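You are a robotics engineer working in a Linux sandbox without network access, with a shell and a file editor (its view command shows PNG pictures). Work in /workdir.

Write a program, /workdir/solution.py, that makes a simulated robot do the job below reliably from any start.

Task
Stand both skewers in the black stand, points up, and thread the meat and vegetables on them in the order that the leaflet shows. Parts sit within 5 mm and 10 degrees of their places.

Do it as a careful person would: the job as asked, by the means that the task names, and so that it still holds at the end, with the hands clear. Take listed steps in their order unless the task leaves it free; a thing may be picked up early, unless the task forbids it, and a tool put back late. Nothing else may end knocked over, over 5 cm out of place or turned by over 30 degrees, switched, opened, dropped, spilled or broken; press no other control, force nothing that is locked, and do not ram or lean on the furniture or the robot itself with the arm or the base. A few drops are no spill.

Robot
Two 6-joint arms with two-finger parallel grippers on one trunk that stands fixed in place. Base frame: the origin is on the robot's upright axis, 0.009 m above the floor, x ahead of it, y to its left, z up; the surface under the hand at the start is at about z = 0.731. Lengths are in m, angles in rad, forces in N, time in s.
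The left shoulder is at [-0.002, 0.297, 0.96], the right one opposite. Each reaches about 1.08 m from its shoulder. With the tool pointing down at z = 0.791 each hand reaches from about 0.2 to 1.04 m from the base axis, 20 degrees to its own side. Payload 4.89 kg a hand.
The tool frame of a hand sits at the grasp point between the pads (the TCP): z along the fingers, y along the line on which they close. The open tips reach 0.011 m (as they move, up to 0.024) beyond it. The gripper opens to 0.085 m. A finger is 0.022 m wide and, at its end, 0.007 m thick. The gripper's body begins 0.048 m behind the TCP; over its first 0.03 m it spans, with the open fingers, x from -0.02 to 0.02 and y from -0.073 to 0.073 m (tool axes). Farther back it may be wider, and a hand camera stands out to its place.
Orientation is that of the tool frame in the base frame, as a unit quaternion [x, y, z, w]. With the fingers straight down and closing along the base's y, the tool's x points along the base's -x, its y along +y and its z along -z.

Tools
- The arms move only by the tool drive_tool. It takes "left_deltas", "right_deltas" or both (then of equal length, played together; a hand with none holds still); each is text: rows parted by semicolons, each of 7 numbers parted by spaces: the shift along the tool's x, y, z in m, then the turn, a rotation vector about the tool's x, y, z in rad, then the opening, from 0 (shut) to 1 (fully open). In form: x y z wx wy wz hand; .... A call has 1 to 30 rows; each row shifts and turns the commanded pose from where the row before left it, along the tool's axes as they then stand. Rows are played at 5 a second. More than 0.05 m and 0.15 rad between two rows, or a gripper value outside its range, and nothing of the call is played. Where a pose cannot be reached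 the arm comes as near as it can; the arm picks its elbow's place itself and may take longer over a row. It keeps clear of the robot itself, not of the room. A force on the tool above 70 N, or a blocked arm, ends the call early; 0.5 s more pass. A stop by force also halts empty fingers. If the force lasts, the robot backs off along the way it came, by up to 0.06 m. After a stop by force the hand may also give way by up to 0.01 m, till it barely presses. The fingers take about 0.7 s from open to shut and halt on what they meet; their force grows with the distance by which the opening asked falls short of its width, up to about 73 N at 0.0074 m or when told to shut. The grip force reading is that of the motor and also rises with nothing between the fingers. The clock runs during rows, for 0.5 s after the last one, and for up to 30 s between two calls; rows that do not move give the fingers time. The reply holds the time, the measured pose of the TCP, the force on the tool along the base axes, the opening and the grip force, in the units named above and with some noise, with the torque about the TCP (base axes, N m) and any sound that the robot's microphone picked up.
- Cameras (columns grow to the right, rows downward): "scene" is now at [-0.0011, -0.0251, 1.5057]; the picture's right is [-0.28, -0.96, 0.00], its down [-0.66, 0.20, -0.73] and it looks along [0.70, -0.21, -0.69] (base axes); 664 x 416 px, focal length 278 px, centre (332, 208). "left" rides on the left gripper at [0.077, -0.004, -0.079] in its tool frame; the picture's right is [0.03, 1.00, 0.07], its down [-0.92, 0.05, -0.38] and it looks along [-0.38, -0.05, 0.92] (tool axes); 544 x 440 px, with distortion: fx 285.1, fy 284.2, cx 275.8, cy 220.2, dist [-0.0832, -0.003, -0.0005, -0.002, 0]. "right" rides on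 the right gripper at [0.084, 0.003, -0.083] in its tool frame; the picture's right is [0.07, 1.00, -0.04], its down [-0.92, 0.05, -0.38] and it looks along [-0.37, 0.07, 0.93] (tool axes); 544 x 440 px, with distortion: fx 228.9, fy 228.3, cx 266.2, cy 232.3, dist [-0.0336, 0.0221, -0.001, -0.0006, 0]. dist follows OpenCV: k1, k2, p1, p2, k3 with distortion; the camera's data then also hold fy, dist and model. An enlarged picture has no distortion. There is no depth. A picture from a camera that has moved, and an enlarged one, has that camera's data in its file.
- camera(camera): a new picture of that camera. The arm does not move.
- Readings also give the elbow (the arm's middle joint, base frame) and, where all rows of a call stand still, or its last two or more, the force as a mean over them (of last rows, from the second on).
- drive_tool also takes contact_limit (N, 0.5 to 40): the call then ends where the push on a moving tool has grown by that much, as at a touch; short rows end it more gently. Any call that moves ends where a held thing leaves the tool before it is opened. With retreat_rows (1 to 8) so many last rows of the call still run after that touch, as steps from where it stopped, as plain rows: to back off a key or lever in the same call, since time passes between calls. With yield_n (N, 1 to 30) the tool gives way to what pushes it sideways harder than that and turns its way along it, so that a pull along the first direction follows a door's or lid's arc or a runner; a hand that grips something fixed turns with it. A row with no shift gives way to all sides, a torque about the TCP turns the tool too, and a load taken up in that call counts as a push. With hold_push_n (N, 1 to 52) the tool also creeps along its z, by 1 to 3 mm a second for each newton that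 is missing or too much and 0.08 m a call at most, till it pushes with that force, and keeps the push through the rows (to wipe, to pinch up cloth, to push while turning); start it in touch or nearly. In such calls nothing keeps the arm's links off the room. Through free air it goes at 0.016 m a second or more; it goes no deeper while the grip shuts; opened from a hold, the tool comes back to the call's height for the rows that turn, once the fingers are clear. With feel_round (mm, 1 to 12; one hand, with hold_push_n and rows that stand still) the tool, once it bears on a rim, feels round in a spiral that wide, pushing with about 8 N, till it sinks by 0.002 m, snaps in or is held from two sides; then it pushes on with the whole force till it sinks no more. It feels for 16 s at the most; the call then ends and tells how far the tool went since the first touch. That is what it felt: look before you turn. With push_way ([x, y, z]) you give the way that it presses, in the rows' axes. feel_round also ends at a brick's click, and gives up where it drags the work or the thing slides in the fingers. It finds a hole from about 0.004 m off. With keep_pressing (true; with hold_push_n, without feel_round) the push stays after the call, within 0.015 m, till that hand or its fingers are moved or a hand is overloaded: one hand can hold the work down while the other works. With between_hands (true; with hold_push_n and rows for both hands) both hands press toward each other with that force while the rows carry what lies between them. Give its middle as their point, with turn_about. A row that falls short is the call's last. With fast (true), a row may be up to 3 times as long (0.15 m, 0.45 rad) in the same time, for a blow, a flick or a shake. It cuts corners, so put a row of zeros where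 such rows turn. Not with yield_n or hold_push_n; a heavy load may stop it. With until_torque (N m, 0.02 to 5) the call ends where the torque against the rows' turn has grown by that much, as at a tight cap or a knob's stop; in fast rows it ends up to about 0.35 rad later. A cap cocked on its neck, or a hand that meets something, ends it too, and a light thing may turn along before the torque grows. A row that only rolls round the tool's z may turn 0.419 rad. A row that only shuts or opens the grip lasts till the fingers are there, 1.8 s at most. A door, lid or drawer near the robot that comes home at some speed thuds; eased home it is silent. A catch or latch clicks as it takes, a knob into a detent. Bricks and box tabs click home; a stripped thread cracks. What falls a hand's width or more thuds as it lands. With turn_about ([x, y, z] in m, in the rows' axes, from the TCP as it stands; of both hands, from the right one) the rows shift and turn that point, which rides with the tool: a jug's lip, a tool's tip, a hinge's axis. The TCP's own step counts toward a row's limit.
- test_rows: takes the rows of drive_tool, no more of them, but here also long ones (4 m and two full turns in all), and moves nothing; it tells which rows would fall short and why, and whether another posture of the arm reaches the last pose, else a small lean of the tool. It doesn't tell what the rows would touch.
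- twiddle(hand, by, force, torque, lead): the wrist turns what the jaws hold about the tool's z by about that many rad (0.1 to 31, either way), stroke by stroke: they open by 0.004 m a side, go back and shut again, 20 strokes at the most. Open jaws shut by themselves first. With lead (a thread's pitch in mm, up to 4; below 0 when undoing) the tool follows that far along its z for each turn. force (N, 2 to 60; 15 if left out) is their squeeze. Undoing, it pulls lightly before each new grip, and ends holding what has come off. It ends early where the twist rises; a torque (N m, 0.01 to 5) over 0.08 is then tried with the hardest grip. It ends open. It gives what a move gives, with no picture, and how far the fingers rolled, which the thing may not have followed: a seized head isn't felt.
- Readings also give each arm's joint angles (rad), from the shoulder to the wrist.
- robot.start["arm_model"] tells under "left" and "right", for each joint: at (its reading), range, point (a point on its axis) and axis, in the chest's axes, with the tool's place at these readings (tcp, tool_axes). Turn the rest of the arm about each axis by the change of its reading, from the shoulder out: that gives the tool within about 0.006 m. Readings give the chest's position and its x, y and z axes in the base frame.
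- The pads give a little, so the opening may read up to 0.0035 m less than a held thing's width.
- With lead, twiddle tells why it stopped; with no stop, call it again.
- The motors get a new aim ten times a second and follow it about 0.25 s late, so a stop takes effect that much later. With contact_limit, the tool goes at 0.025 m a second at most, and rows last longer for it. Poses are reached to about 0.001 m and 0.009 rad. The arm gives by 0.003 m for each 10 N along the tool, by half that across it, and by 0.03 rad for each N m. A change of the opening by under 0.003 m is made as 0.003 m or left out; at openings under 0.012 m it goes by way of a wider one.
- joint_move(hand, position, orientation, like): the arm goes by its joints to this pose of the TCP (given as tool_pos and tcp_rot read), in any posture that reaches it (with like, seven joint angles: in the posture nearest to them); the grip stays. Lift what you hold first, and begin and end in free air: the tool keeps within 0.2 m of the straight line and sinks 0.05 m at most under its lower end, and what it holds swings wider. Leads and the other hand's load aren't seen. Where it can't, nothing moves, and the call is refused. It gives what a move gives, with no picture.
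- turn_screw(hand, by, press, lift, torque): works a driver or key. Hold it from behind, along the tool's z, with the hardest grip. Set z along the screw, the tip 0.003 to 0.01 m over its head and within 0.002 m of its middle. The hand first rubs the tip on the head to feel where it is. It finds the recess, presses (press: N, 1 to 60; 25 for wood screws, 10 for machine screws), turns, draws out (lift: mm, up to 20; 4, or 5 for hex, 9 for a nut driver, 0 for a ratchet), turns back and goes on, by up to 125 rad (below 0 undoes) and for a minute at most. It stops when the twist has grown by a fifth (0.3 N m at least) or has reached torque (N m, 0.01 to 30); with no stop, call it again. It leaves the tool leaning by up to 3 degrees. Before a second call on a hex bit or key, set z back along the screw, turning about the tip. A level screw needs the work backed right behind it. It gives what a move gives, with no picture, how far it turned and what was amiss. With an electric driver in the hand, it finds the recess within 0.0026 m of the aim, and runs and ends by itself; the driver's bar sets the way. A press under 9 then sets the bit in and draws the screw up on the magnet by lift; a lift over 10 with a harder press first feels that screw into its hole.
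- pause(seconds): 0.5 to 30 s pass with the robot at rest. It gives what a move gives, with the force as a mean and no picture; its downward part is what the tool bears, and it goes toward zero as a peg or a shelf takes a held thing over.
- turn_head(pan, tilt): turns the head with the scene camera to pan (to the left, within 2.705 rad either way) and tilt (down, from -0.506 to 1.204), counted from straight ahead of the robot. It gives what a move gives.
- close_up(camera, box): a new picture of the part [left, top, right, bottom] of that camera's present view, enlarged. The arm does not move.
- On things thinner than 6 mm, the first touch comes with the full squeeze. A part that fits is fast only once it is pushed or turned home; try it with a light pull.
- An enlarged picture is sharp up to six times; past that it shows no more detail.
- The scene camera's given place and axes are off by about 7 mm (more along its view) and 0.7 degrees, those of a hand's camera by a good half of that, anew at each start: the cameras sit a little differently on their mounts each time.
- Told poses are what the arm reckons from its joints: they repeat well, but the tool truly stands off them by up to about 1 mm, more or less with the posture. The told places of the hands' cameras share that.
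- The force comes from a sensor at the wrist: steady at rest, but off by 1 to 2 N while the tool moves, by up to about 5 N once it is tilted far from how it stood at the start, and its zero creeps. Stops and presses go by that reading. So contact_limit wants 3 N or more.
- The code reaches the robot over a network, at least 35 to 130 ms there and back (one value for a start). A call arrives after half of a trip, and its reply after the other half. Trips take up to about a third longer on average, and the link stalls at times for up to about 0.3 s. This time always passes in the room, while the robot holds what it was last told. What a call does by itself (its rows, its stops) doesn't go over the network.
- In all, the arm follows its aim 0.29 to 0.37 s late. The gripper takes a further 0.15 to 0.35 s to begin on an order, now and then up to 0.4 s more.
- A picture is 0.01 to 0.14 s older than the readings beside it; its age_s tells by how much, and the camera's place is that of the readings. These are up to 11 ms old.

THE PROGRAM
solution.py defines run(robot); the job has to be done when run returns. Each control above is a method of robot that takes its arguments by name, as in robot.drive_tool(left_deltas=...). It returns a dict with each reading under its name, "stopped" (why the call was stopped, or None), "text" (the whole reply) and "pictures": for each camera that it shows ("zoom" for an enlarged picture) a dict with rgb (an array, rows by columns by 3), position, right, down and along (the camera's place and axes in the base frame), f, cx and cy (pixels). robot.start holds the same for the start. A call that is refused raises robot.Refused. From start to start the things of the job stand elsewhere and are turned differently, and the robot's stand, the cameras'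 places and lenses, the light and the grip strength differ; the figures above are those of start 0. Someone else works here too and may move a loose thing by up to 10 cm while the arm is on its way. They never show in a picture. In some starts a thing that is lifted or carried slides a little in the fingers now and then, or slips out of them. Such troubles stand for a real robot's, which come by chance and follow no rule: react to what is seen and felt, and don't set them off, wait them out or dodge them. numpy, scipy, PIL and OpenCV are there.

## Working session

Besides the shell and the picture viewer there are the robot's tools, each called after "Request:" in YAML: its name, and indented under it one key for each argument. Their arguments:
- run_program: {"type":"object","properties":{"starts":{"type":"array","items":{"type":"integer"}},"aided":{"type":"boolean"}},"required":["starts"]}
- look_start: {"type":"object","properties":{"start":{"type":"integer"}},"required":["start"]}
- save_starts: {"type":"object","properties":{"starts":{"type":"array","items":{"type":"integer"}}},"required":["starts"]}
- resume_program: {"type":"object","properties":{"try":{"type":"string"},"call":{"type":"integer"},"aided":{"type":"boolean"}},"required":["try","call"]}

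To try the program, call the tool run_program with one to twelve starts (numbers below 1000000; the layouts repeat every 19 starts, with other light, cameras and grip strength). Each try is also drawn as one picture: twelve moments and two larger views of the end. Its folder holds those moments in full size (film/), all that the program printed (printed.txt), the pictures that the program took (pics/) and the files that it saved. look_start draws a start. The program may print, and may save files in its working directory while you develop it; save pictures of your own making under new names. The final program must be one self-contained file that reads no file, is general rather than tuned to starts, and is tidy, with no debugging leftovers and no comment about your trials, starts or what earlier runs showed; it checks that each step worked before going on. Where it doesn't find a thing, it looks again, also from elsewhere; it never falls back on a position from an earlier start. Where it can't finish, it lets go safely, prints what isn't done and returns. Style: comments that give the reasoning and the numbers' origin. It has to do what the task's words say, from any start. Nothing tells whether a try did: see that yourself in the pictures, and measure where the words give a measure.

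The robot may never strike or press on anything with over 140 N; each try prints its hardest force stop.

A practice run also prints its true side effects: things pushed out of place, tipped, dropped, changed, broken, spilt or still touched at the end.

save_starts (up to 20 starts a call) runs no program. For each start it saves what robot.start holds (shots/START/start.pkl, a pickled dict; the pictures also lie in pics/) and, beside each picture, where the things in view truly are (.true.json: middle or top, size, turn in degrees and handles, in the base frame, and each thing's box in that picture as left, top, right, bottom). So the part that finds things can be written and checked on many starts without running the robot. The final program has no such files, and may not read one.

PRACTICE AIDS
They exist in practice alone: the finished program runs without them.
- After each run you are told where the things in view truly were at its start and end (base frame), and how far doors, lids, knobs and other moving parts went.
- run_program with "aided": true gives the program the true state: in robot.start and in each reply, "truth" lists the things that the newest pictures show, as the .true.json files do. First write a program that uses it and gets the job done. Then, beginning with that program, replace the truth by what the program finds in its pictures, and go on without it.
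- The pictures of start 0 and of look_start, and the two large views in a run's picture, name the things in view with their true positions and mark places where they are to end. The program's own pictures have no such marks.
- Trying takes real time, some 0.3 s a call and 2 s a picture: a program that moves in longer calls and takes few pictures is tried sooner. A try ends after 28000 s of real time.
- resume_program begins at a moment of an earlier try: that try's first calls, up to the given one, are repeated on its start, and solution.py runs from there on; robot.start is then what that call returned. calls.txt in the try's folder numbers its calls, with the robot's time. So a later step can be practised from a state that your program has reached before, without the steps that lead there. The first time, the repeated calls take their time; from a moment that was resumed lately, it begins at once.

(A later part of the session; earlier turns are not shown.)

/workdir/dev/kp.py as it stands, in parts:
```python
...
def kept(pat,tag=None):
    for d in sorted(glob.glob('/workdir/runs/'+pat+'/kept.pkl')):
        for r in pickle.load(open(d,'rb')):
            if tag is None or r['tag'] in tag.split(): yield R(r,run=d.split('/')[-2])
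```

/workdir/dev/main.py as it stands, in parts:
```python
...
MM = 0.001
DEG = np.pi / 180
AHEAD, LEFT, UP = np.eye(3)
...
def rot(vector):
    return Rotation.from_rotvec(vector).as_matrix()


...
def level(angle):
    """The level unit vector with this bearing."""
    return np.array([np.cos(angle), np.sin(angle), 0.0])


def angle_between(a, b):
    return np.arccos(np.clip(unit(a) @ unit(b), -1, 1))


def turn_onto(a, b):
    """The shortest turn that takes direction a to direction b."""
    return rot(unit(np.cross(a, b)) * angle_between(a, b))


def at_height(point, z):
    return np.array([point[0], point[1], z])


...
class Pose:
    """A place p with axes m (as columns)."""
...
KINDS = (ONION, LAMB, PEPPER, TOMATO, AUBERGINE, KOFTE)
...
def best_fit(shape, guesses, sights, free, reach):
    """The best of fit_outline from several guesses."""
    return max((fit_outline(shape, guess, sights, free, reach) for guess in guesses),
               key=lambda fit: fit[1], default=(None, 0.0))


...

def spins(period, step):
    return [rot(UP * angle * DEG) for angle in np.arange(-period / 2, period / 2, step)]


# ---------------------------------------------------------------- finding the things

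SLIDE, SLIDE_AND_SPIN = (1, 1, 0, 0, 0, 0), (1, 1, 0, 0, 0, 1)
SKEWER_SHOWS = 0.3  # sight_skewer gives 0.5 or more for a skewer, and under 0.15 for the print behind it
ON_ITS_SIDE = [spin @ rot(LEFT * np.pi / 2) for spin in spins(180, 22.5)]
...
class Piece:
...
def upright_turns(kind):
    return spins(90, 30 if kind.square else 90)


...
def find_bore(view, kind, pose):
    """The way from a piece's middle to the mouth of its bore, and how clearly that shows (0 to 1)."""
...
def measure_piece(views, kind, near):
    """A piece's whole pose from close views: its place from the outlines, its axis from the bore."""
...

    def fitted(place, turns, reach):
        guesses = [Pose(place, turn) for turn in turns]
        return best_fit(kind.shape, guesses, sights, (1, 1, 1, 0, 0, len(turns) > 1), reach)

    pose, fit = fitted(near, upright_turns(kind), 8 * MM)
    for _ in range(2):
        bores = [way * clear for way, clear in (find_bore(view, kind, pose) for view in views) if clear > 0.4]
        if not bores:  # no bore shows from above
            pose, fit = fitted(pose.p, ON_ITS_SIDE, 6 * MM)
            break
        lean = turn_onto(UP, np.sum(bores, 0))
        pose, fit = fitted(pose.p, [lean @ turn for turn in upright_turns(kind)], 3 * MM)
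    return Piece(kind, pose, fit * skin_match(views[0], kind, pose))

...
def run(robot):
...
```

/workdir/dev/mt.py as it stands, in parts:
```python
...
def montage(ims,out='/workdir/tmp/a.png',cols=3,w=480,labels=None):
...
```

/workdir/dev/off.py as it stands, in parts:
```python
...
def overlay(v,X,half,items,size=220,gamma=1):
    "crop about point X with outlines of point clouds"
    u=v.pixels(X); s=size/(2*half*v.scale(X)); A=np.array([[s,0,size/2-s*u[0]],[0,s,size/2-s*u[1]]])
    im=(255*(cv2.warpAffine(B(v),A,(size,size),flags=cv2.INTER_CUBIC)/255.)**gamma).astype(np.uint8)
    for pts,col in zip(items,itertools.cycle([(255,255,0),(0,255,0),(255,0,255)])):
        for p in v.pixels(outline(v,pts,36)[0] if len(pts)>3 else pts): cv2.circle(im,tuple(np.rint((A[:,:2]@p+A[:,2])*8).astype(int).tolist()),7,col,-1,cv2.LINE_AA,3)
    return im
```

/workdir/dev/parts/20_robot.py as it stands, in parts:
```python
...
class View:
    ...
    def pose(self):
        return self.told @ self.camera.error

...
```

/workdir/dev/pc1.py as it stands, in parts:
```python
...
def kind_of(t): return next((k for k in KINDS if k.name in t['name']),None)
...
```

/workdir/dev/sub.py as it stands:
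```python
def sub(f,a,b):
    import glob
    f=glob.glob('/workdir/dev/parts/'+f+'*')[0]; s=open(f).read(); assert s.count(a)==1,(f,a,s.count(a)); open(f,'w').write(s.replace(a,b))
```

```bash
cd /workdir/dev/parts; cat 80_cook.py; cat ../wrap.py ../build.py ../sub.py ../kp.py
```

```text
# ---------------------------------------------------------------- doing the job

TRIES = 8  # for each skewer and each piece


class Cook(Lookout):
    def __init__(self, robot):
        super().__init__(robot)
        self.troubles = (Setback, robot.Refused)
        self.last_trouble = None
        self.tried = []  # what has been tried for, and where
        self.slips = collections.Counter()  # how often each kind did not come up with the fingers

    def tries_at(self, what, place):
        return sum(other is what and apart(place, there) < SAME_PLACE for other, there in self.tried)

    # ---- carrying and letting go

    @staticmethod
    def placing(arm, held, place):
        """The aim that makes a thing, now at the pose held, stand upright at this place."""
        return pose_with(turn_onto(held.axis, UP) @ arm.aim.m, arm.aim.inverse()(held.p), place)

    @staticmethod
    def let_go(way):
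        """Open, draw the fingers back from the shaft, and rise to the gate."""
        arm = way.arm
        arm.jaws(way.opening)
        back = -15 * MM * arm.aim.axis
        arm.move(arm.aim + back, step=8 * MM)
        arm.move(Pose(way.gate.p + back, arm.aim.m))

    def set_down(self, way):
        way.arm.swing(way.gate)
        way.arm.move(way.pose + 0.04 * UP, step=0.015)
        way.arm.lower(way.pose)
        self.let_go(way)

    def deliver(self, load, step):
        """Do a step with what the hand holds, several times if need be; failing that, put the thing back."""
        arm = load.arm
        for tries_left in (3, 2, 1, 0):
            try:
                return step()
            except self.troubles as trouble:
                log('! retry', trouble)  #dbg
                with contextlib.suppress(Setback):
                    self.rise(arm, load.hold.gate.p[2] - self.table.z)
                if not load.in_hand():
                    raise
                if not tries_left:
                    self.set_down(load.hold)
                    raise

    # ---- skewers

    def stand_skewer(self, side):
        """Whether it then stands is left to the next survey."""
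        table, skewers = self.table, {}
        for skewer, arm in itertools.product(table.skewers, self.arms):
            hold = hold_on_skewer(table, arm, skewer)
            way = hold and way_into_socket(table, arm, side, hold.pose.inverse() @ skewer)
            if way:
                hold.cost += way.cost + 10 * self.tries_at(arm, skewer.p)
                skewers[hold] = skewer
        hold = cheapest(skewers)
        if not hold:
            raise Setback("no skewer can be taken")
        self.tried.append((hold.arm, skewers[hold].p))
        load = self.take_skewer(hold, skewers[hold])
        self.deliver(load, lambda: self.insert(load, side))

    def take_skewer(self, hold, skewer):
        """Measure a skewer from the side and from above, and pick it up."""
        arm = hold.arm
        across = unit(np.cross(skewer.axis, UP))
        across *= np.sign(across @ arm.inward(skewer.p))
        arm.swing(hold.gate + 0.22 * across + (TRAVEL - SKEWER_TRAVEL) * UP)
        arm.jaws(hold.opening)
        views = [arm.camera.look(skewer(UP * 0.06), 0.11)]
        arm.swing(hold.gate)
        arm.move(hold.pose + 0.07 * UP, rest=1)
        views.append(arm.camera.look(skewer(UP * 0.04), 0.085))
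        keep('take_skewer', views=views, skewer=skewer)  #dbg
        skewer = skewer_in_planes(skewer, [skewer_plane(view, skewer, 0.12) for view in views])
        skewer, contrast = slide_to_handle(views[1], skewer, 15 * MM)
        log('skewer', contrast, skewer.axis, truth=('steel', skewer(UP * 0.086)))  #dbg
        hold = hold_on_skewer(self.table, arm, skewer)
        if contrast < 0.3 or not hold or not arm.reaches(arm.aim, hold.pose):
            raise Setback("the skewer is not where it was")
        arm.move(hold.pose + 25 * MM * UP)
        if arm.lower(hold.pose, 4 * MM) > 4 * MM:
            raise Setback("the fingers met something beside the skewer")
        arm.jaws(0)
        log('shut', arm.width, arm.squeeze, arm.force)  #dbg
        load = HeldSkewer(hold, skewer)
        if not load.in_hand():
            raise Setback("the fingers did not get the shaft")
        arm.move(arm.aim + 0.04 * UP, step=0.01)
        return load

    def insert(self, load, side):
        table, arm = self.table, load.arm
        self.rise(arm, SKEWER_TRAVEL)
        way = way_into_socket(table, arm, side, load.grip)
        if not way:
            raise Setback("the socket is out of reach")
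        arm.swing(way.gate)
        arm.move(way.pose + UP * (18 * MM - TANG[0]), rest=2)
        if not load.in_hand():
            raise Setback("the skewer has slipped from the fingers")
        self.check_stand(arm)
        # The pads keep the shaft in the hand's middle plane; the head sees where it is in that plane.
        # It sees the stand in the same picture, which tells by how much it errs.
        stand, socket = table.plates[STAND], table.socket(side)
        view = self.head.look(stand.p + 0.1 * UP, 0.15)
        seen = fit_outline(STAND.shape, stand, [view.sight(STAND.tint)], SLIDE_AND_SPIN, 8 * MM)[0]
        error = seen(SOCKETS[side]) - socket
        keep('insert', view=view, guess=arm.pose @ load.grip, error=error, stand=stand, side=side, tool=arm.pose)  #dbg
        eye, normal = skewer_plane(view, arm.pose @ load.grip + error, 0.19)
        held = skewer_in_planes(arm.pose @ load.grip, [(arm.pose.p, arm.pose.m[:, 1]), (eye - error, normal)])
        log('held', (held.p - arm.pose(load.grip.p)) / MM, held.axis, truth=('steel', held(UP * 0.086)))  #dbg
        load.grip = arm.pose.inverse() @ held
        if angle_between(held.axis, UP) > 4 * DEG:
            raise Setback("the skewer has turned in the fingers")
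        seated = self.placing(arm, held, socket)
        # The mouth takes a tang that is 2 mm off. The skewer may also have slid 12 mm along itself.
        for aside in [0 * UP] + [2.5 * MM * spin[0] for spin in spins(360, 60)]:
            arm.move(seated + aside + UP * (14 * MM - TANG[0]), rest=1)
            arm.lower(seated + aside + -12 * MM * UP)
            log('inserted', (arm.pose.p - seated.p) / MM, arm.force)  #dbg
            if arm.pose.p[2] - seated.p[2] < -TANG[0] / 2:
                return self.let_go(way)
        raise Setback("the skewer did not go into its socket")

    # ---- food

    def thread_next(self, side):
        table = self.table
        kind = RECIPES[side][len(table.stacks[side])]
        guess = max((piece for piece in table.pieces if piece.kind is kind), default=None,
                    key=lambda piece: piece.score * 0.8 ** self.tries_at(kind, piece.pose.p))
        if not guess:
            raise Setback(f"no {kind.name} is in sight")
        self.tried.append((kind, guess.pose.p))
        piece = self.inspect(guess)
        hold = best_hold(table, self.arms, piece, side)
        if not hold:
            hold, way = detour(table, self.arms, piece, side)
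            log('! detour', kind.name, hold.cost, way.pose.p)  #dbg
            self.deliver(self.take_piece(hold, piece), lambda: (self.rise(hold.arm), self.set_down(way)))
            table.forget(piece.pose.p)
            return
        load = self.take_piece(hold, piece)
        try:
            self.deliver(load, lambda: self.thread(load, side))
        except self.troubles:
            # It may have slipped over the point, and so have got there all the same.
            if apart(hold.arm.aim.p, table.socket(side)) > 0.05 or self.shows_on_seat(load, side) < 0.35:
                raise
        else:
            if self.shows_on_seat(load, side) < 0.1:
                raise Setback(f"the {kind.name} is not on the skewer")
        table.stacks[side].append(kind)
        table.forget(piece.pose.p)

    def inspect(self, guess):
        """Measure a piece from close by, and make sure that no other kind fits it better."""
        kind, place = guess.kind, guess.pose.p
        views = list(self.views_from_above(place, 0.06))
        if not views:
            raise Setback(f"the {kind.name} is out of reach")
        piece = max((measure_piece(views, other, place) for other in KINDS), key=lambda piece: piece.score)
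        keep('inspect', views=views, guess=guess, piece=piece)  #dbg
        log('inspect', kind.name, guess.score, piece.kind.name, piece.score, piece.pose.axis, truth=(kind.name, piece.pose.p))  #dbg
        if piece.kind is not kind or piece.score < LIKELY:
            self.tried += [(kind, place)] * 2
            raise Setback(f"no {kind.name} is where one seemed to be")
        return self.table.settled(piece)

    def take_piece(self, hold, piece):
        arm, kind = hold.arm, piece.kind
        self.park(but=arm)
        arm.swing(hold.gate)
        arm.opening = hold.opening
        arm.move(hold.pose + 0.05 * UP, rest=1)
        view = arm.camera.look(piece.pose.p, 0.045)
        pose, fit = fit_outline(kind.shape, piece.pose, [close_sight(view, kind, piece.pose.p)], SLIDE, 6 * MM)
        keep('last', view=view, piece=piece, pose=pose, fit=fit)  #dbg
        log('last look', arm.name, hold.cost, bearing(hold.pose.axis) / DEG, fit, (pose.p - piece.pose.p) / MM, truth=(kind.name, pose.p))  #dbg
        if fit < 0.35:
            raise Setback(f"the {kind.name} is not where it was")
        hold.pose += pose.p - piece.pose.p
        arm.move(hold.pose + -0.04 * downward(hold.pose.m))
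        if arm.lower(hold.pose, 3 * MM) > 3 * MM:
            raise Setback(f"the fingers met something beside the {kind.name}")
        # One slip may be chance; after more, this kind is held a little more firmly.
        arm.pinch(width_between_pads(piece, hold.pose.m), 1 + 0.15 * np.clip(self.slips[kind] - 1, 0, 3))
        load = HeldPiece(hold, kind, pose)
        with contextlib.suppress(Setback):
            arm.move(arm.aim + 0.04 * UP, step=0.01, rest=2)
            if not load.has_slid():
                return load
        self.slips[kind] += 1
        if load.in_hand():
            arm.lower(hold.pose)
        raise Setback(f"the {kind.name} did not come up with the fingers")

    def thread(self, load, side):
        table, arm, kind = self.table, load.arm, load.kind
        self.rise(arm)
        way = way_onto_skewer(table, load.hold, side, kind, load.grip)
        if not way:
            raise Setback(f"the {kind.name} cannot reach its seat as it is held")
        height = way.pose(load.grip.p)[2]
        to_point = table.point(side)[2] + kind.height / 2 - height
        aside = way.gate + 0.15 * arm.inward(way.gate.p)  # from here the piece does not hide the stand
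        arm.swing(aside)
        arm.move(aside)
        self.check_stand(arm)
        place = at_height(table.socket(side), height)
        arm.swing(way.gate)
        arm.move(pose_with(way.pose.m, load.grip.p, place + UP * (to_point + 20 * MM)), step=0.01, rest=2)
        if load.has_slid():
            raise Setback(f"the {kind.name} has slid in the fingers")
        seated = self.placing(arm, arm.pose @ load.grip, place)
        arm.move(seated + UP * (to_point + 7 * MM), step=0.01, rest=1)
        # The grip is too light for a miss to be felt: the point would push the piece up between the pads.
        if arm.lower(seated + UP * (to_point - 10 * MM)) > 0 or load.has_slid():
            raise Setback(f"the point missed the {kind.name}'s bore")
        arm.lower(seated + UP * (to_point - kind.height))
        arm.lower(seated + 7 * MM * UP, 5 * MM)
        arm.lower(seated, MM)
        log('seated', (arm.pose.p - seated.p) / MM, arm.force, arm.squeeze)  #dbg
        self.let_go(way)

    def shows_on_seat(self, load, side):
        """How clearly the hand, from above the skewer, sees the piece on its seat."""
        kind = load.kind
        place = self.table.seat(side) + UP * kind.height / 2
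        view = load.arm.camera.look(place, 0.05)
        pose, fit = best_fit(kind.shape, [Pose(place, turn) for turn in upright_turns(kind)],
                             [facing_sight(view, kind, Pose(place))], SLIDE_AND_SPIN, 4 * MM)
        keep('after', view=view, kind=kind.name, place=place)  #dbg
        log('on seat', fit, skin_match(view, kind, pose), truth=(kind.name, pose.p))  #dbg
        return fit * skin_match(view, kind, pose)

    # ---- the whole job

    def steps_left(self):
        """For each unfinished skewer its next layer (-1 is to stand it up) and its side, in the leaflet's order."""
        stacks = self.table.stacks
        steps = [(len(stacks[side]) if side in stacks else -1, side) for side in SIDES]
        return sorted((layer, side) for layer, side in steps if layer < len(RECIPES[side]))

    def attempt(self, step, *arguments):
        """Tells whether the step went well. If not, the fingers let go of whatever they still touch."""
        try:
            step(*arguments)
            return True
        except self.troubles as trouble:
            log('! SETBACK', step.__name__, arguments, trouble)  #dbg
            self.last_trouble = trouble
            for arm in self.arms:
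                arm.jaws(min(max(arm.opening, arm.width + 8 * MM), arm.FULLY_OPEN))
            return False

    def work(self):
        if not any(self.attempt(self.get_ready) for _ in range(3)):
            return
        tries = collections.Counter()

        def next_step():
            return next((step for step in self.steps_left() if tries[step] < TRIES), None)

        while next_step() and any(self.attempt(self.survey, again or tries[next_step()] > 1) for again in range(3)):
            step = next_step()
            if step:
                tries[step] += 1
                self.attempt(self.stand_skewer if step[0] < 0 else self.thread_next, step[1])


def run(robot):
    cook = Cook(robot)
    cook.work()
    for layer, side in cook.steps_left():
        lacking = ", ".join(kind.name for kind in RECIPES[side][max(layer, 0):])
        print(f"Not done: the {('left', 'right')[side]} skewer {'is not in the stand and ' * (layer < 0)}lacks {lacking}.")
    if cook.steps_left():
        print(f"The last trouble: {cook.last_trouble}.")
    cook.attempt(cook.park)
# ======== dev wrapper
import pickle, time, traceback
np.set_printoptions(precision=3, suppress=True, linewidth=200)
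_S = dict(t=0, truth=[], kept=[], seen=[], out=None, tools={})
def _fmt(v):
    if isinstance(v, (float, np.floating)): return '%.3g' % v
    if isinstance(v, np.ndarray): return str(v.round(1 if np.abs(v).max() > 1.5 else 3))
    if isinstance(v, (list, tuple)): return '(' + ' '.join(map(_fmt, v)) + ')'
    return str(v)
def log(*a, truth=None):
    s = ''
    if truth:
        c = [t for t in _S['truth'] if truth[0] in t['name']]
        if c:
            t = min(c, key=lambda t: np.linalg.norm(truth[1] - t['centre'])); s = '| err %s tilt %s' % (((truth[1] - t['centre']) / MM).round(1), t.get('tilt'))
    line = ' '.join(['%6.1f' % _S['t'], *map(_fmt, a), s])
    if _S['out'] is None: _S['out'] = open('log.txt', 'w')
    print(line, file=_S['out'], flush=True)
    if str(a[0]).startswith('!'): print(line[:110])
def _plain(v):
    if isinstance(v, View): return dict(_='view', rgb=cv2.imencode('.png', v.rgb)[1], p=v.pose.p, m=v.pose.m, f=v.f, c=v.centre, cam=v.camera.name, truth=getattr(v, 'truth', None))
    if isinstance(v, Pose): return dict(_='pose', p=v.p.copy(), m=v.m.copy())
    if isinstance(v, Piece): return dict(_='piece', kind=v.kind.name, pose=_plain(v.pose), score=v.score)
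    if isinstance(v, Table): return dict(_='table', z=v.z, plates=[_plain(v.plates.get(p)) for p in (STAND, REST, LARGE_BOARD, SMALL_BOARD)], feet=v.leaflet_feet, skewers=_plain(getattr(v, 'skewers', [])), pieces=_plain(v.pieces), stacks={k: len(s) for k, s in v.stacks.items()})
    if isinstance(v, (list, tuple)): return [_plain(x) for x in v]
    return v
def keep(tag, **k): _S['kept'].append(dict(tag=tag, t=_S['t'], **{n: _plain(v) for n, v in k.items()}))
_init = View.__init__
def _init2(self, *a): _init(self, *a); self.truth = _S['truth']
View.__init__ = _init2
_run = run
def _fault(robot, name, k): pass
def run(robot):
    trace = []
    class Spy:
        start = robot.start; Refused = robot.Refused
        def __getattr__(s, name):
            def call(**k):
                _fault(robot, name, k)
                r = getattr(robot, name)(**k)
                _S['t'] = r.get('time_s', _S['t'])
                if name in ('close_up', 'camera'): _S['truth'] = r.get('truth') or []
                trace.append(dict(call=name, t=_S['t'], args=k, **{n: v for n, v in r.items() if n not in ('pictures', 'text')}))
                extra = [l[:130] for l in r['text'].split('\n') if l and not l.startswith(('left', 'right', 'chest', 'head', 'time')) and 'changed by as much' not in l]
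                if extra and name != 'close_up': log('   >', name, *extra)
                return r
            return call
    t0 = time.time()
    try: _run(Spy())
    except Exception: print(traceback.format_exc()[-700:])
    log('! end; real', time.time() - t0, 'cpu', time.process_time())
    pickle.dump(_S['kept'], open('kept.pkl', 'wb'))
    pickle.dump(trace, open('trace.pkl', 'wb'))
import glob,sys
src='\n\n'.join(open(f).read() for f in sorted(glob.glob('/workdir/dev/parts/*.py')))
open('/workdir/dev/main.py','w').write(src+'\n\ndef log(*a,**k): pass\ndef keep(*a,**k): pass\n')
if 'final' in sys.argv: open('/workdir/solution.py','w').write(''.join(l for l in src.splitlines(True) if '#dbg' not in l))
if 'dev' in sys.argv: open('/workdir/solution.py','w').write(src+'\n\n'+open('/workdir/dev/wrap.py').read())
def sub(f,a,b):
    import glob
    f=glob.glob('/workdir/dev/parts/'+f+'*')[0]; s=open(f).read(); assert s.count(a)==1,(f,a,s.count(a)); open(f,'w').write(s.replace(a,b))
from off import *
def back(v):
    if isinstance(v,list): return [back(x) for x in v]
    if not isinstance(v,dict) or '_' not in v: return v
    k=v['_']
    if k=='pose': return Pose(v['p'],v['m'])
    if k=='piece': return Piece(KN[v['kind']],back(v['pose']),v['score'])
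    if k=='view':
        m=v['m']; w=View(Cam(v['cam']),dict(rgb=cv2.imdecode(v['rgb'],1),position=v['p'],right=m[:,0],down=m[:,1],along=m[:,2],f=v['f'],cx=v['c'][0]+.5,cy=v['c'][1]+.5)); w.truth=v['truth']; return w
    if k=='table':
        t=Table(); t.z=v['z']; t.plates={p:back(x) for p,x in zip((STAND,REST,LARGE_BOARD,SMALL_BOARD),v['plates']) if x}; t.leaflet_feet=v['feet']; t.skewers=back(v['skewers']); t.pieces=back(v['pieces']); t.stacks={s:list(RECIPES[s][:n]) for s,n in v['stacks'].items()}; return t
KN={k.name:k for k in KINDS}
class R(dict):
    def __getattr__(s,k): s[k]=back(s[k]); return s[k]
def kept(pat,tag=None):
    for d in sorted(glob.glob('/workdir/runs/'+pat+'/kept.pkl')):
        for r in pickle.load(open(d,'rb')):
            if tag is None or r['tag'] in tag.split(): yield R(r,run=d.split('/')[-2])
```

```bash
cd /workdir/dev; cat off.py; echo ----; cat t2.py; echo ----; cat v4.py; echo ---; cat tr3.py; echo ---; cat tr5.py; nproc; ls ../runs | tail -40
```

```text
import pickle,glob,sys,time
from main import *
from data import load
from mt import montage
np.set_printoptions(precision=2,suppress=True,linewidth=200)
class Cam:
    def __init__(s,name): s.name=name; s.error=Pose(np.zeros(3)); s.arm=None if name=='scene' else name
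def views(d):
    o=load(d); cams={n:Cam(n) for n in ('left','right','scene')}; V={}
    for k,p in o.items():
        if k=='truth' or p.get('dist') is not None: continue
        n=p.get('cam') or (k.split('_')[0] if '_' in k else 'scene')
        V[k]=View(cams[n],p); V[k].raw=p
    return V,cams,o['truth']
def B(v): return np.ascontiguousarray(v.rgb[...,::-1])
NEW=sorted(glob.glob('/workdir/runs/014_start*'))
def cviews(d):
    V,cams,T=views(d); E=pickle.load(open('/workdir/dev/cal.pkl','rb')).get(d)
    if E:
        for n,c in cams.items(): c.error=Pose(*E[n])
    return V,cams,T
def rectv(v,O,a,b,lim,s,gamma=1,grid=0):
    uu=lim[0]+np.arange(int((lim[1]-lim[0])*s))/s; vv=lim[3]-np.arange(int((lim[3]-lim[2])*s))/s
    X=O+uu[None,:,None]*a*MM+vv[:,None,None]*b*MM; uv=v.pixels(X).astype(np.float32)
    im=(255*(cv2.remap(B(v),uv[...,0],uv[...,1],cv2.INTER_CUBIC)/255.)**gamma).astype(np.uint8)
    if grid:
      for u in range(-500,501,grid):
        x=int((u-lim[0])*s); cv2.putText(im,str(u),(x-10,12),0,0.33,(0,255,255))
        for w in range(-500,501,grid):
            y=int((lim[3]-w)*s); cv2.circle(im,(x,y),1,(0,0,255),-1); cv2.putText(im,str(w),(0,y+4),0,0.33,(0,255,255))
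    return im
def tz(T): return min(t['foot_top_z'][0] for t in T if t['tilt']==0)
def kind_of(t): return next((k for k in KINDS if k.name in t['name']),None)
def overlay(v,X,half,items,size=220,gamma=1):
    "crop about point X with outlines of point clouds"
    u=v.pixels(X); s=size/(2*half*v.scale(X)); A=np.array([[s,0,size/2-s*u[0]],[0,s,size/2-s*u[1]]])
    im=(255*(cv2.warpAffine(B(v),A,(size,size),flags=cv2.INTER_CUBIC)/255.)**gamma).astype(np.uint8)
    for pts,col in zip(items,itertools.cycle([(255,255,0),(0,255,0),(255,0,255)])):
        for p in v.pixels(outline(v,pts,36)[0] if len(pts)>3 else pts): cv2.circle(im,tuple(np.rint((A[:,:2]@p+A[:,2])*8).astype(int).tolist()),7,col,-1,cv2.LINE_AA,3)
    return im
----
from kp import *
rng=np.random.default_rng(0)
# stand by global+local in hand views
E_=[]
for r in kept('028*','survey hover insert'):
    if r.tag=='survey': t=r.table; continue
    v=r.far if r.tag=='hover' else r.near
    s,f=find_plate(v,STAND,t.z,t.plates[STAND])[0]; g=find_plate(v,STAND,t.z)[:1]
    E_.append((r.tag=='hover',f,apart(s.p,t.plates[STAND].p)/MM,apart(g[0][0].p,s.p)/MM if g else 999))
E_=np.array(E_)
for h in (0,1): e=E_[E_[:,0]==h]; print('stand',h,len(e),e[:,1].min(),e[:,2].max(),(e[:,3]>3).sum())
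# skewer in hand with perturbed guesses
out=[]
for r in list(kept('028*','insert'))+list(kept('02[347]*','insert')):
    T=[t for t in r.view.truth if 'steel' in t['name'] and np.linalg.norm(t['centre']-r.guess(UP*.086))<.03]
    eye,n0=skewer_plane(r.view,r.guess,.19); ref=skewer_in_planes(r.guess,[(r.tool.p,r.tool.m[:,1]),(eye,n0)])
    e=[]
    for k in range(6):
        g=r.guess; gp=g(UP*SHAFT_GRIP); R_=rot(r.tool.m[:,1]*rng.uniform(-9,9)*DEG)
        g=pose_with(R_@g.m,UP*SHAFT_GRIP,gp+r.tool.m@(rng.uniform(-5,5,3)*[1,0,1]*MM))
        try: p=skewer_in_planes(g,[(r.tool.p,r.tool.m[:,1]),skewer_plane(r.view,g,.19)]); e.append(apart(p(UP*TANG[0]),ref(UP*TANG[0]))/MM)
        except Setback: e.append(-1)
    out.append('%.1f:'%(angle_between(ref.axis,UP)/DEG)+','.join('%.0f'%x for x in e))
print(*out)
out=[]
for r in list(kept('028*','take_skewer'))+list(kept('02[347]*','take_skewer')):
    T=[t for v in r.views for t in v.truth if 'steel' in t['name']]; e=[]
    for k in range(4):
        g=r.skewer+k*rng.uniform(-4,4,3)*MM
        try: p=skewer_in_planes(g,[skewer_plane(v,g,.12) for v in r.views]); p,c=slide_to_handle(r.views[1],p,15*MM); e.append(min(np.linalg.norm(p(UP*.086)-t['centre']) for t in T)/MM if T else 0)
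        except Setback: e.append(-1)
    out.append(','.join('%.0f'%x for x in e))
print(*out)
----
from kp import *
# usage: v4.py run t0 t1 [run t0 t1 ...]
ims=[];L=[]
a=sys.argv[1:]
for run,t0,t1 in zip(a[::3],a[1::3],a[2::3]):
  for r in kept(run,'sight last after inspect'):
    if float(t0)<=r.t<=float(t1):
        if r.tag=='sight': K=KN[r.kind]; im=overlay(r.view,r.pose.p,.035,[r.pose(K.shape)]); L.append('%.0f sight %.2f'%(r.t,r.fit))
        elif r.tag=='last': im=overlay(r.view,r.pose.p,.04,[r.pose(r.piece.kind.shape)]); L.append('%.0f last %.2f'%(r.t,r.fit))
        elif r.tag=='inspect':
            p=r.piece; ims.append(overlay(r.views[0],p.pose.p,.04,[p.pose(p.kind.shape)])); L.append('%.0f insp %s %.2f'%(r.t,p.kind.name,p.score)); im=overlay(r.views[1],p.pose.p,.04,[p.pose(p.kind.shape)]); L.append('')
        else: im=overlay(r.view,r.place,.04,[]); L.append('%.0f after'%r.t)
        ims.append(im)
montage(ims,cols=min(7,len(ims)),w=220,labels=L)
---
# in-hand slides from truth: max change of the held thing in the tool frame between pinch/shut and seated/inserted
import pickle,glob,sys,numpy as np
from scipy.spatial.transform import Rotation as Ro
for d in sorted(glob.glob('../runs/'+sys.argv[1])):
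    try: T=pickle.load(open(d+'/trace.pkl','rb')); L=open(d+'/log.txt').read().split('\n')
    except Exception: continue
    print(d.split('start')[1],end=': '); t0=None
    for i,l in enumerate(L):
        w=l.split()
        if len(w)<3: continue
        if w[1]=='inspect': cur=w[2]
        if w[1]=='last': arm=w[3]
        if w[1]=='plane' and w[2]!='scene': arm=w[2]; cur='steel'
        if w[1] in('pinched','shut'): t0=float(w[0]); F=w[4] if w[1]=='pinched' else w[3]
        if w[1] in('seated','inserted','!') and t0:
            out=[]; c0=None
            for r in T:
                if t0-.05<=r['t']<=float(w[0])+.05 and arm+'_tool_pos' in r:
                    p=np.array(r[arm+'_tool_pos']); m=Ro.from_quat(r[arm+'_tcp_rot']).as_matrix()
                    c=sorted([t for t in r.get('truth') or [] if cur in t['name']],key=lambda t:np.linalg.norm(t['centre']-p))
                    if not c: continue
                    c=(c[0]['centre']-p)@m*1000
                    if c0 is None: c0=c
                    else: out.append(np.linalg.norm(c-c0))
            if out and max(out)>3: print(cur[:3],'t%d'%t0,F,'/'.join('%.0f'%o for o in out),end='; ')
            t0=None
    print()
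---
import pickle,sys,numpy as np
from scipy.spatial.transform import Rotation as Ro
np.set_printoptions(precision=1,suppress=True)
run,t0,t1,arm,name=sys.argv[1:6]
for r in pickle.load(open('../runs/'+run+'/trace.pkl','rb')):
    if float(t0)<=r['t']<=float(t1) and arm+'_tool_pos' in r:
        p=np.array(r[arm+'_tool_pos']); m=Ro.from_quat(r[arm+'_tcp_rot']).as_matrix()
        c=sorted([t for t in r.get('truth') or [] if name in t['name']],key=lambda t:np.linalg.norm(t['centre']-p))
        print(r['t'],r['call'],(p*1000).round(),'w',r[arm+'_gripper_width'],'F',r[arm+'_grip_force'],r[arm+'_contact_force'],((c[0]['centre']-p)@m*1000,c[0]['tilt']) if c else '',r['stopped'] or '')
2
024_start106
025_start1
026_start1
027_start106
027_start110
027_start113
027_start117
028_start200
028_start201
028_start202
028_start203
028_start204
028_start205
029_start106
029_start203
029_start207
030_start203
031_start203
031_start207
032_start106
032_start203
033_start106
033_start110
033_start117
033_start203
033_start204
034_start106
034_start201
035_start300
035_start301
035_start302
035_start303
035_start304
035_start305
035_start307
035_start308
035_start309
035_start310
035_start311
035_start313
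```

```bash
cd /workdir/dev; cat > m1.py <<'E'
from kp import *
import collections
pats=sys.argv[1:] or ['035_start313']
res=collections.defaultdict(list)
for pat in pats:
  for r in kept(pat,'inspect'):
    g=r.guess; t0=time.time()
    T=[t for v in r.views for t in (v.truth or []) if kind_of(t)]
    if not T: continue
    t=min(T,key=lambda t:np.linalg.norm(t['centre']-g.pose.p))
    ps=sorted((measure_piece(r.views,k,g.pose.p) for k in KINDS),key=lambda p:-p.score); p=ps[0]
    err=(p.pose.p-t['centre'])/MM; gerr=np.linalg.norm(g.pose.p-t['centre'])/MM
    tilt=min(angle_between(p.pose.axis,UP),angle_between(p.pose.axis,-UP))/DEG; tt=min(t['tilt'],180-t['tilt'])
    res[kind_of(t).name].append((p.score,ps[1].score,np.linalg.norm(err)))
    if p.kind is not kind_of(t) or np.linalg.norm(err)>3 or p.score<.55 or p.score-ps[1].score<.15 or abs(tilt-tt)>6 or tt>5:
        print(r.run,'%.0f'%r.t,g.kind.name,'guess off %.0f'%gerr,'true',kind_of(t).name,tt,'->',p.kind.name,'%.2f'%p.score,'tilt %.0f'%tilt,err.round(1),'2nd',ps[1].kind.name,'%.2f'%ps[1].score,'%.1fs'%(time.time()-t0))
for k,v in res.items(): v=np.array(v); print(k,len(v),'min',v[:,0].min().round(2),'rival max',v[:,1].max().round(2),'err mean/max',v[:,2].mean().round(1),v[:,2].max().round(1))
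E
time python m1.py '035*'
```

```text
035_start301 1276 kofte guess off 7 true kofte 23 -> kofte 0.83 tilt 24 [-0.1 -0.   1. ] 2nd lamb 0.42 0.4s
035_start302 1740 tomato guess off 3 true tomato 6 -> tomato 0.94 tilt 4 [ 0.3  0.2 -0.3] 2nd lamb 0.00 0.4s
035_start304 980 kofte guess off 10 true kofte 28 -> kofte 0.86 tilt 27 [ 0.   1.3 -1.2] 2nd lamb 0.34 0.4s
035_start305 872 lamb guess off 7 true lamb 28 -> lamb 0.69 tilt 26 [-2.3  1.5 -0.4] 2nd kofte 0.21 0.4s
035_start305 957 kofte guess off 3 true kofte 0 -> kofte 0.85 tilt 2 [-2.9  1.4  0.2] 2nd lamb 0.21 0.4s
035_start309 1184 lamb guess off 8 true lamb 22 -> lamb 0.78 tilt 23 [ 0.1  0.4 -0.5] 2nd onion 0.37 0.4s
035_start309 1343 lamb guess off 4 true lamb 23 -> lamb 0.78 tilt 21 [0.2 0.4 0.2] 2nd onion 0.31 0.4s
035_start313 785 aubergine guess off 14 true aubergine 24 -> aubergine 0.22 tilt 16 [ 16.4  -6.6 -42. ] 2nd pepper 0.01 0.4s
035_start313 806 aubergine guess off 462 true kofte 0 -> aubergine 0.23 tilt 90 [114.6 442.4 -37.5] 2nd kofte 0.00 0.4s
035_start313 997 aubergine guess off 446 true kofte 0 -> aubergine 0.25 tilt 90 [ 29.6 447.3   0.5] 2nd kofte 0.00 0.4s
035_start313 1090 aubergine guess off 533 true kofte 0 -> onion 0.00 tilt 90 [137.4 514.4  10.7] 2nd lamb 0.00 0.4s
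035_start313 1188 aubergine guess off 453 true kofte 0 -> aubergine 0.27 tilt 90 [-69.2 450.5  -2.5] 2nd kofte 0.00 0.5s
035_start313 1281 aubergine guess off 516 true kofte 0 -> aubergine 0.12 tilt 90 [110.4 490.1  21.8] 2nd onion 0.00 0.5s
035_start313 1374 aubergine guess off 194 true aubergine 0 -> aubergine 0.12 tilt 90 [-176.2   11.1  -77.5] 2nd kofte 0.05 0.5s
onion 12 min 0.83 rival max 0.29 err mean/max 1.1 1.5
aubergine 25 min 0.12 rival max 0.09 err mean/max 10.6 192.8
lamb 25 min 0.65 rival max 0.37 err mean/max 1.4 2.9
kofte 29 min 0.0 rival max 0.45 err mean/max 83.8 532.5
pepper 12 min 0.69 rival max 0.21 err mean/max 1.0 2.0
tomato 23 min 0.84 rival max 0.04 err mean/max 1.1 1.7
real	0m46.867s
user	0m46.795s
sys	0m0.260s
```

```bash
cd /workdir/dev; python v4.py 035_start313 780 810; grep -v "^ *[0-9.]* *  " ../runs/035_start313/log.txt | sed -n 1,200p | grep -n "aubergine\|SETBACK" | cut -c1-170
```

```text
30: 368.5 inspect aubergine 0.944 aubergine 0.79 [-0.039 -0.037  0.999] | err [ 1.1  0.7 -0.9] tilt 0
70: 785.2 inspect aubergine 0.487 aubergine 0.223 [-0.148 -0.229  0.962] | err [ 16.4  -6.6 -42. ] tilt 24
71: 785.2 ! SETBACK thread_next (1) no aubergine is where one seemed to be 
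73: 806.5 inspect aubergine 0.389 aubergine 0.23 [-0.03 -1.    0.  ] | err [ 243.6  731.4 -109.5] tilt 0
74: 806.5 ! SETBACK thread_next (1) no aubergine is where one seemed to be 
76: 900.8 inspect aubergine 0.502 kofte 0.839 [ 0.013 -0.018  1.   ] 
77: 900.8 ! SETBACK thread_next (1) no aubergine is where one seemed to be 
79: 996.8 inspect aubergine 0.485 aubergine 0.25 [0.049 0.999 0.   ] | err [158.6 736.3 -71.5] tilt 0
80: 996.8 ! SETBACK thread_next (1) no aubergine is where one seemed to be 
82:1090.3 inspect aubergine 0.488 onion 0 [ 0. -1.  0.] | err [266.4 803.4 -61.3] tilt 0
83:1090.3 ! SETBACK thread_next (1) no aubergine is where one seemed to be 
85:1187.8 inspect aubergine 0.474 aubergine 0.27 [0.032 0.999 0.   ] | err [ 59.8 739.5 -74.5] tilt 0
86:1187.8 ! SETBACK thread_next (1) no aubergine is where one seemed to be 
88:1280.8 inspect aubergine 0.452 aubergine 0.12 [0.037 0.999 0.   ] | err [239.4 779.1 -50.2] tilt 0
89:1280.8 ! SETBACK thread_next (1) no aubergine is where one seemed to be 
91:1373.6 inspect aubergine 0.411 aubergine 0.118 [-0.044 -0.999  0.   ] | err [-176.2   11.1  -77.5] tilt 0
92:1373.6 ! SETBACK thread_next (1) no aubergine is where one seemed to be 
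```

View /workdir/tmp/a.png

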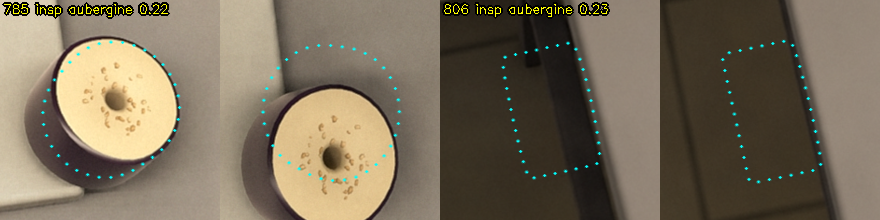

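```bash
cd /workdir/dev; cp -r parts parts_ctx7; python - <<'E'
from sub import sub
sub('50','''    def fitted(place, turns, reach):
        guesses = [Pose(place, turn) for turn in turns]
        return best_fit(kind.shape, guesses, sights, (1, 1, 1, 0, 0, len(turns) > 1), reach)

    pose, fit = fitted(near, upright_turns(kind), 8 * MM)
    for _ in range(2):
        bores = [way * clear for way, clear in (find_bore(view, kind, pose) for view in views) if clear > 0.4]
        if not bores:  # no bore shows from above
            pose, fit = fitted(pose.p, ON_ITS_SIDE, 6 * MM)
            break
        lean = turn_onto(UP, np.sum(bores, 0))
        pose, fit = fitted(pose.p, [lean @ turn for turn in upright_turns(kind)], 3 * MM)
''','''    def fitted(places, turns, reach, any_height=True):
        guesses = itertools.starmap(Pose, itertools.product(places, turns))
        return best_fit(kind.shape, guesses, sights, (1, 1, any_height, 0, 0, len(turns) > 1), reach)

    # From afar, a leaning piece is misplaced by up to 20 mm.
    pose, fit = fitted(near + pattern(12 * MM), upright_turns(kind), 8 * MM, any_height=False)
    for reach in (5 * MM, 3 * MM, 3 * MM):
        bores = [way * clear for way, clear in (find_bore(view, kind, pose) for view in views) if clear > 0.4]
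        if not bores:  # no bore shows from above
            pose, fit = fitted([pose.p], ON_ITS_SIDE, 6 * MM)
            break
        lean = turn_onto(UP, np.sum(bores, 0))
        pose, fit = fitted([pose.p], [lean @ turn for turn in upright_turns(kind)], reach)
''')
sub('40','''def spins(period, step):
    return [rot(UP * angle * DEG) for angle in np.arange(-period / 2, period / 2, step)]
''','''def spins(period, step):
    return [rot(UP * angle * DEG) for angle in np.arange(-period / 2, period / 2, step)]


def pattern(*radii):
    """Level shifts to try: none, then six on each ring."""
    return np.array([0 * UP] + [radius * spin[0] for radius in radii for spin in spins(360, 60)])
''')
E
python build.py; cat > m2.py <<'E'
from kp import *
import collections
rng=np.random.default_rng(1)
pats=sys.argv[1:]
n=collections.Counter(); bad=collections.Counter()
for pat in pats:
  for r in kept(pat,'inspect'):
    g=r.guess
    T=[t for v in r.views for t in (v.truth or []) if kind_of(t)]
    if not T: continue
    t=min(T,key=lambda t:np.linalg.norm(t['centre']-g.pose.p)); K=kind_of(t)
    if np.linalg.norm(g.pose.p-t['centre'])>.03: continue
    tt=min(t['tilt'],180-t['tilt']); out=[]
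    for k in range(8 if tt>10 else 2):
        near=at_height(t['centre'],g.pose.p[2])+level(rng.uniform(0,7))*rng.uniform(8,22)*MM
        p=measure_piece(r.views,K,near); err=np.linalg.norm(p.pose.p-t['centre'])/MM
        tilt=min(angle_between(p.pose.axis,UP),angle_between(p.pose.axis,-UP))/DEG
        n[K.name]+=1
        if err>3.5 or abs(tilt-tt)>8 or p.score<.5: bad[K.name]+=1; out.append('%.0fmm/%.0f/%.2f'%(err,tilt,p.score))
    if out: print(r.run,'%.0f'%r.t,K.name,tt,*out)
print(n,bad)
E
time python m2.py '035*' '034*' '028*' '027*'; python m1.py 035_start313
```

```text
035_start304 790 aubergine 0 19mm/90/0.22
035_start309 503 aubergine 0 13mm/56/0.21
035_start309 971 aubergine 0 21mm/90/0.21
034_start106 1249 pepper 88 3mm/5/0.38 3mm/5/0.39 3mm/5/0.38 3mm/5/0.39 3mm/5/0.39 3mm/5/0.38 3mm/5/0.39
034_start201 604 pepper 88 4mm/90/0.71 4mm/90/0.71 4mm/90/0.70 4mm/90/0.71 4mm/90/0.72 4mm/90/0.71 4mm/90/0.71 4mm/90/0.71
034_start201 722 pepper 88 4mm/90/0.78 4mm/90/0.78 4mm/90/0.78 4mm/90/0.79 4mm/90/0.78 4mm/90/0.78 4mm/90/0.78 4mm/90/0.78
028_start201 411 pepper 88 4mm/90/0.78 4mm/90/0.78 4mm/90/0.78 4mm/90/0.78 4mm/90/0.78 4mm/90/0.78 4mm/90/0.78 4mm/90/0.77
028_start201 434 pepper 88 4mm/90/0.78 4mm/90/0.78 4mm/90/0.78 4mm/90/0.78 4mm/90/0.78 4mm/90/0.79 4mm/90/0.78 4mm/90/0.78
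028_start204 292 aubergine 0 16mm/90/0.18
Counter({'pepper': 146, 'kofte': 112, 'lamb': 96, 'aubergine': 82, 'tomato': 72, 'onion': 40}) Counter({'pepper': 39, 'aubergine': 4})
035_start313 785 aubergine guess off 14 true aubergine 24 -> aubergine 0.69 tilt 22 [-0.2 -0.9  2.1] 2nd pepper 0.01 0.8s
035_start313 806 aubergine guess off 462 true kofte 0 -> aubergine 0.13 tilt 48 [122.9 454.8   1.7] 2nd kofte 0.00 0.7s
035_start313 997 aubergine guess off 446 true kofte 0 -> aubergine 0.24 tilt 90 [ 45.3 445.7 -26.7] 2nd kofte 0.00 0.8s
035_start313 1090 aubergine guess off 533 true kofte 0 -> aubergine 0.02 tilt 90 [114.7 496.8   7.3] 2nd onion 0.00 0.7s
035_start313 1188 aubergine guess off 453 true kofte 0 -> aubergine 0.28 tilt 90 [-68.6 450.9   3.9] 2nd kofte 0.00 0.8s
035_start313 1281 aubergine guess off 516 true kofte 0 -> aubergine 0.13 tilt 90 [113.8 489.1  14.6] 2nd kofte 0.00 0.7s
035_start313 1374 aubergine guess off 194 true aubergine 0 -> aubergine 0.12 tilt 90 [-176.2   11.1  -77.5] 2nd kofte 0.05 0.8s
onion 1 min 0.97 rival max 0.18 err mean/max 1.1 1.1
aubergine 3 min 0.12 rival max 0.08 err mean/max 65.6 192.8
kofte 6 min 0.02 rival max 0.36 err mean/max 398.1 509.9
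pepper 1 min 0.77 rival max 0.17 err mean/max 0.1 0.1
tomato 1 min 0.95 rival max 0.0 err mean/max 1.3 1.3
real	1m21.515s
user	1m21.241s
sys	0m0.422s
```

```bash
cd /workdir/dev; cat > m3.py <<'E'
from kp import *
ims=[];L=[]
for pat in ('034*','028_start201','027_start106'):
  for r in kept(pat,'inspect'):
    g=r.guess
    T=[t for v in r.views for t in (v.truth or []) if kind_of(t)]
    if not T: continue
    t=min(T,key=lambda t:np.linalg.norm(t['centre']-g.pose.p)); K=kind_of(t)
    if t['tilt']<60 or t['tilt']>120: continue
    p=measure_piece(r.views,K,g.pose.p)
    print(r.run,r.t,K.name,p.score,p.pose.axis,(p.pose.p-t['centre'])/MM,(g.pose.p-t['centre'])/MM,[find_bore(v,K,p.pose) for v in r.views],t)
    for v in r.views: ims.append(overlay(v,p.pose.p,.035,[p.pose(K.shape)])); L.append('%s %.0f %.2f'%(r.run[-3:],r.t,p.score))
montage(ims,cols=6,w=220,labels=L)
E
python m3.py
```

```text
034_start106 604.0 pepper 0.8308478357717184 [ 0.98 -0.21  0.  ] [ 0.39 -0.01 -2.01] [ 6.82 -2.38 -6.91] [(array([-0.65, -0.11,  0.75]), 0.32450976967811584), (array([-0.02, -0.1 ,  0.99]), 0.061859384179115295)] {'name': 'green pepper chunk', 'centre': [0.738, -0.27, 0.76], 'size': [0.032, 0.032, 0.02], 'yaw': 77.0, 'tilt': 88, 'foot_top_z': [0.742, 0.778]}
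034_start106 672.5 pepper 0.8302720383557849 [ 0.98 -0.2   0.  ] [ 0.66 -0.15 -1.87] [ 7.13 -2.31 -6.91] [(array([-0.64, -0.12,  0.76]), 0.3130958378314972), (array([-0.01, -0.11,  0.99]), 0.053008753806352615)] {'name': 'green pepper chunk', 'centre': [0.738, -0.271, 0.76], 'size': [0.032, 0.032, 0.02], 'yaw': 78.0, 'tilt': 88, 'foot_top_z': [0.742, 0.778]}
034_start106 820.0 pepper 0.8167030331418051 [ 0.98 -0.19  0.  ] [ 1.2   0.32 -2.11] [ 1.68 -0.16 -1.16] [(array([-0.68, -0.11,  0.73]), 0.32375428080558777), (array([-0.01, -0.15,  0.99]), 0.06225626915693283)] {'name': 'green pepper chunk', 'centre': [0.738, -0.272, 0.76], 'size': [0.032, 0.032, 0.02], 'yaw': 78.0, 'tilt': 88, 'foot_top_z': [0.742, 0.778]}
034_start106 964.2 pepper 0.8069625255363467 [ 0.98 -0.18  0.  ] [ 0.35 -0.61 -1.68] [ 0.96 -0.95 -1.16] [(array([-0.69, -0.1 ,  0.72]), 0.33001378178596497), (array([-0.01, -0.13,  0.99]), 0.06394430994987488)] {'name': 'green pepper chunk', 'centre': [0.739, -0.272, 0.76], 'size': [0.032, 0.032, 0.02], 'yaw': 79.0, 'tilt': 88, 'foot_top_z': [0.742, 0.778]}
034_start106 1108.6 pepper 0.8123621397885384 [ 0.99 -0.16  0.  ] [ 0.87  0.26 -1.74] [ 1.25 -0.24 -1.16] [(array([-0.71, -0.08,  0.7 ]), 0.3291756212711334), (array([ 0.01, -0.15,  0.99]), 0.05807366594672203)] {'name': 'green pepper chunk', 'centre': [0.739, -0.274, 0.76], 'size': [0.032, 0.032, 0.02], 'yaw': 80.0, 'tilt': 88, 'foot_top_z': [0.742, 0.778]}
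034_start106 1248.8 pepper 0.7800948755586047 [ 0.99 -0.14  0.  ] [-0.15  0.08 -1.73] [ 0.81 -0.89 -1.16] [(array([-0.76, -0.06,  0.64]), 0.33957144618034363), (array([-0.22, -0.05,  0.97]), 0.1907893568277359)] {'name': 'green pepper chunk', 'centre': [0.74, -0.276, 0.76], 'size': [0.032, 0.032, 0.02], 'yaw': 81.0, 'tilt': 88, 'foot_top_z': [0.74, 0.78]}
034_start106 1366.2 pepper 0.8088675796105328 [ 0.99 -0.13  0.  ] [ 1.15 -0.01 -1.4 ] [ 1.72 -0.6  -1.16] [(array([-0.73, -0.08,  0.68]), 0.3482149541378021), (array([-0.01, -0.12,  0.99]), 0.06944303959608078)] {'name': 'green pepper chunk', 'centre': [0.74, -0.274, 0.76], 'size': [0.032, 0.032, 0.02], 'yaw': 82.0, 'tilt': 88, 'foot_top_z': [0.742, 0.778]}
034_start106 1521.0 pepper 0.8002764476821275 [ 0.99 -0.11  0.  ] [ 0.82  0.33 -1.75] [ 1.55 -0.27 -1.16] [(array([-0.74, -0.09,  0.67]), 0.3439863920211792), (array([ 0.36, -0.27,  0.9 ]), 0.06115243211388588)] {'name': 'green pepper chunk', 'centre': [0.741, -0.275, 0.76], 'size': [0.032, 0.032, 0.02], 'yaw': 83.0, 'tilt': 88, 'foot_top_z': [0.742, 0.778]}
034_start201 603.5 pepper 0.7074735818054761 [ 0.97 -0.25  0.  ] [ 0.98  2.42 -2.49] [ 5.85 -0.07 -5.86] [(array([-0.47, -0.14,  0.87]), 0.32226207852363586), (array([-0.07, -0.06,  1.  ]), 0.07255398482084274)] {'name': 'green pepper chunk', 'centre': [0.738, -0.27, 0.76], 'size': [0.032, 0.032, 0.02], 'yaw': 74.0, 'tilt': 88, 'foot_top_z': [0.742, 0.778]}
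034_start201 722.0 pepper 0.7806546174325901 [ 0.97 -0.24  0.  ] [ 1.54  2.17 -3.18] [ 6.44 -0.39 -5.86] [(array([-0.61, -0.11,  0.78]), 0.3269188106060028), (array([-0.03, -0.1 ,  0.99]), 0.06829602271318436)] {'name': 'green pepper chunk', 'centre': [0.738, -0.27, 0.76], 'size': [0.032, 0.032, 0.02], 'yaw': 76.0, 'tilt': 88, 'foot_top_z': [0.742, 0.778]}
034_start201 910.1 pepper 0.7582454861052669 [ 0.98 -0.2   0.  ] [ 1.47  1.6  -1.95] [ 6.5  -0.87 -5.86] [(array([-0.63, -0.11,  0.77]), 0.31600528955459595), (array([-0.05, -0.08,  1.  ]), 0.06273756921291351)] {'name': 'green pepper chunk', 'centre': [0.738, -0.27, 0.76], 'size': [0.032, 0.032, 0.02], 'yaw': 78.0, 'tilt': 88, 'foot_top_z': [0.742, 0.778]}
028_start201 391.6 pepper 0.638657622638729 [ 0.96 -0.28  0.  ] [ 1.12  2.28 -1.87] [ 6.21 -0.04 -5.78] [(array([-0.72,  0.17,  0.67]), 0.3731292486190796), (array([-0.09, -0.1 ,  0.99]), 0.08424246311187744)] {'name': 'green pepper chunk', 'centre': [0.738, -0.27, 0.76], 'size': [0.032, 0.032, 0.02], 'yaw': 74.0, 'tilt': 88, 'foot_top_z': [0.742, 0.778]}
028_start201 411.4 pepper 0.7771459488068312 [ 0.97 -0.26  0.  ] [ 1.45  2.23 -2.65] [ 6.26 -0.07 -5.78] [(array([-0.69, -0.02,  0.73]), 0.35472628474235535), (array([-0.04, -0.11,  0.99]), 0.07706151157617569)] {'name': 'green pepper chunk', 'centre': [0.738, -0.27, 0.76], 'size': [0.032, 0.032, 0.02], 'yaw': 74.0, 'tilt': 88, 'foot_top_z': [0.742, 0.778]}
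028_start201 434.3 pepper 0.7840853760828667 [ 0.97 -0.25  0.  ] [ 1.45  2.36 -3.13] [ 6.31 -0.02 -5.78] [(array([-0.68, -0.03,  0.73]), 0.3503868579864502), (array([-0.05, -0.1 ,  0.99]), 0.07574991881847382)] {'name': 'green pepper chunk', 'centre': [0.738, -0.27, 0.76], 'size': [0.032, 0.032, 0.02], 'yaw': 74.0, 'tilt': 88, 'foot_top_z': [0.742, 0.778]}
```

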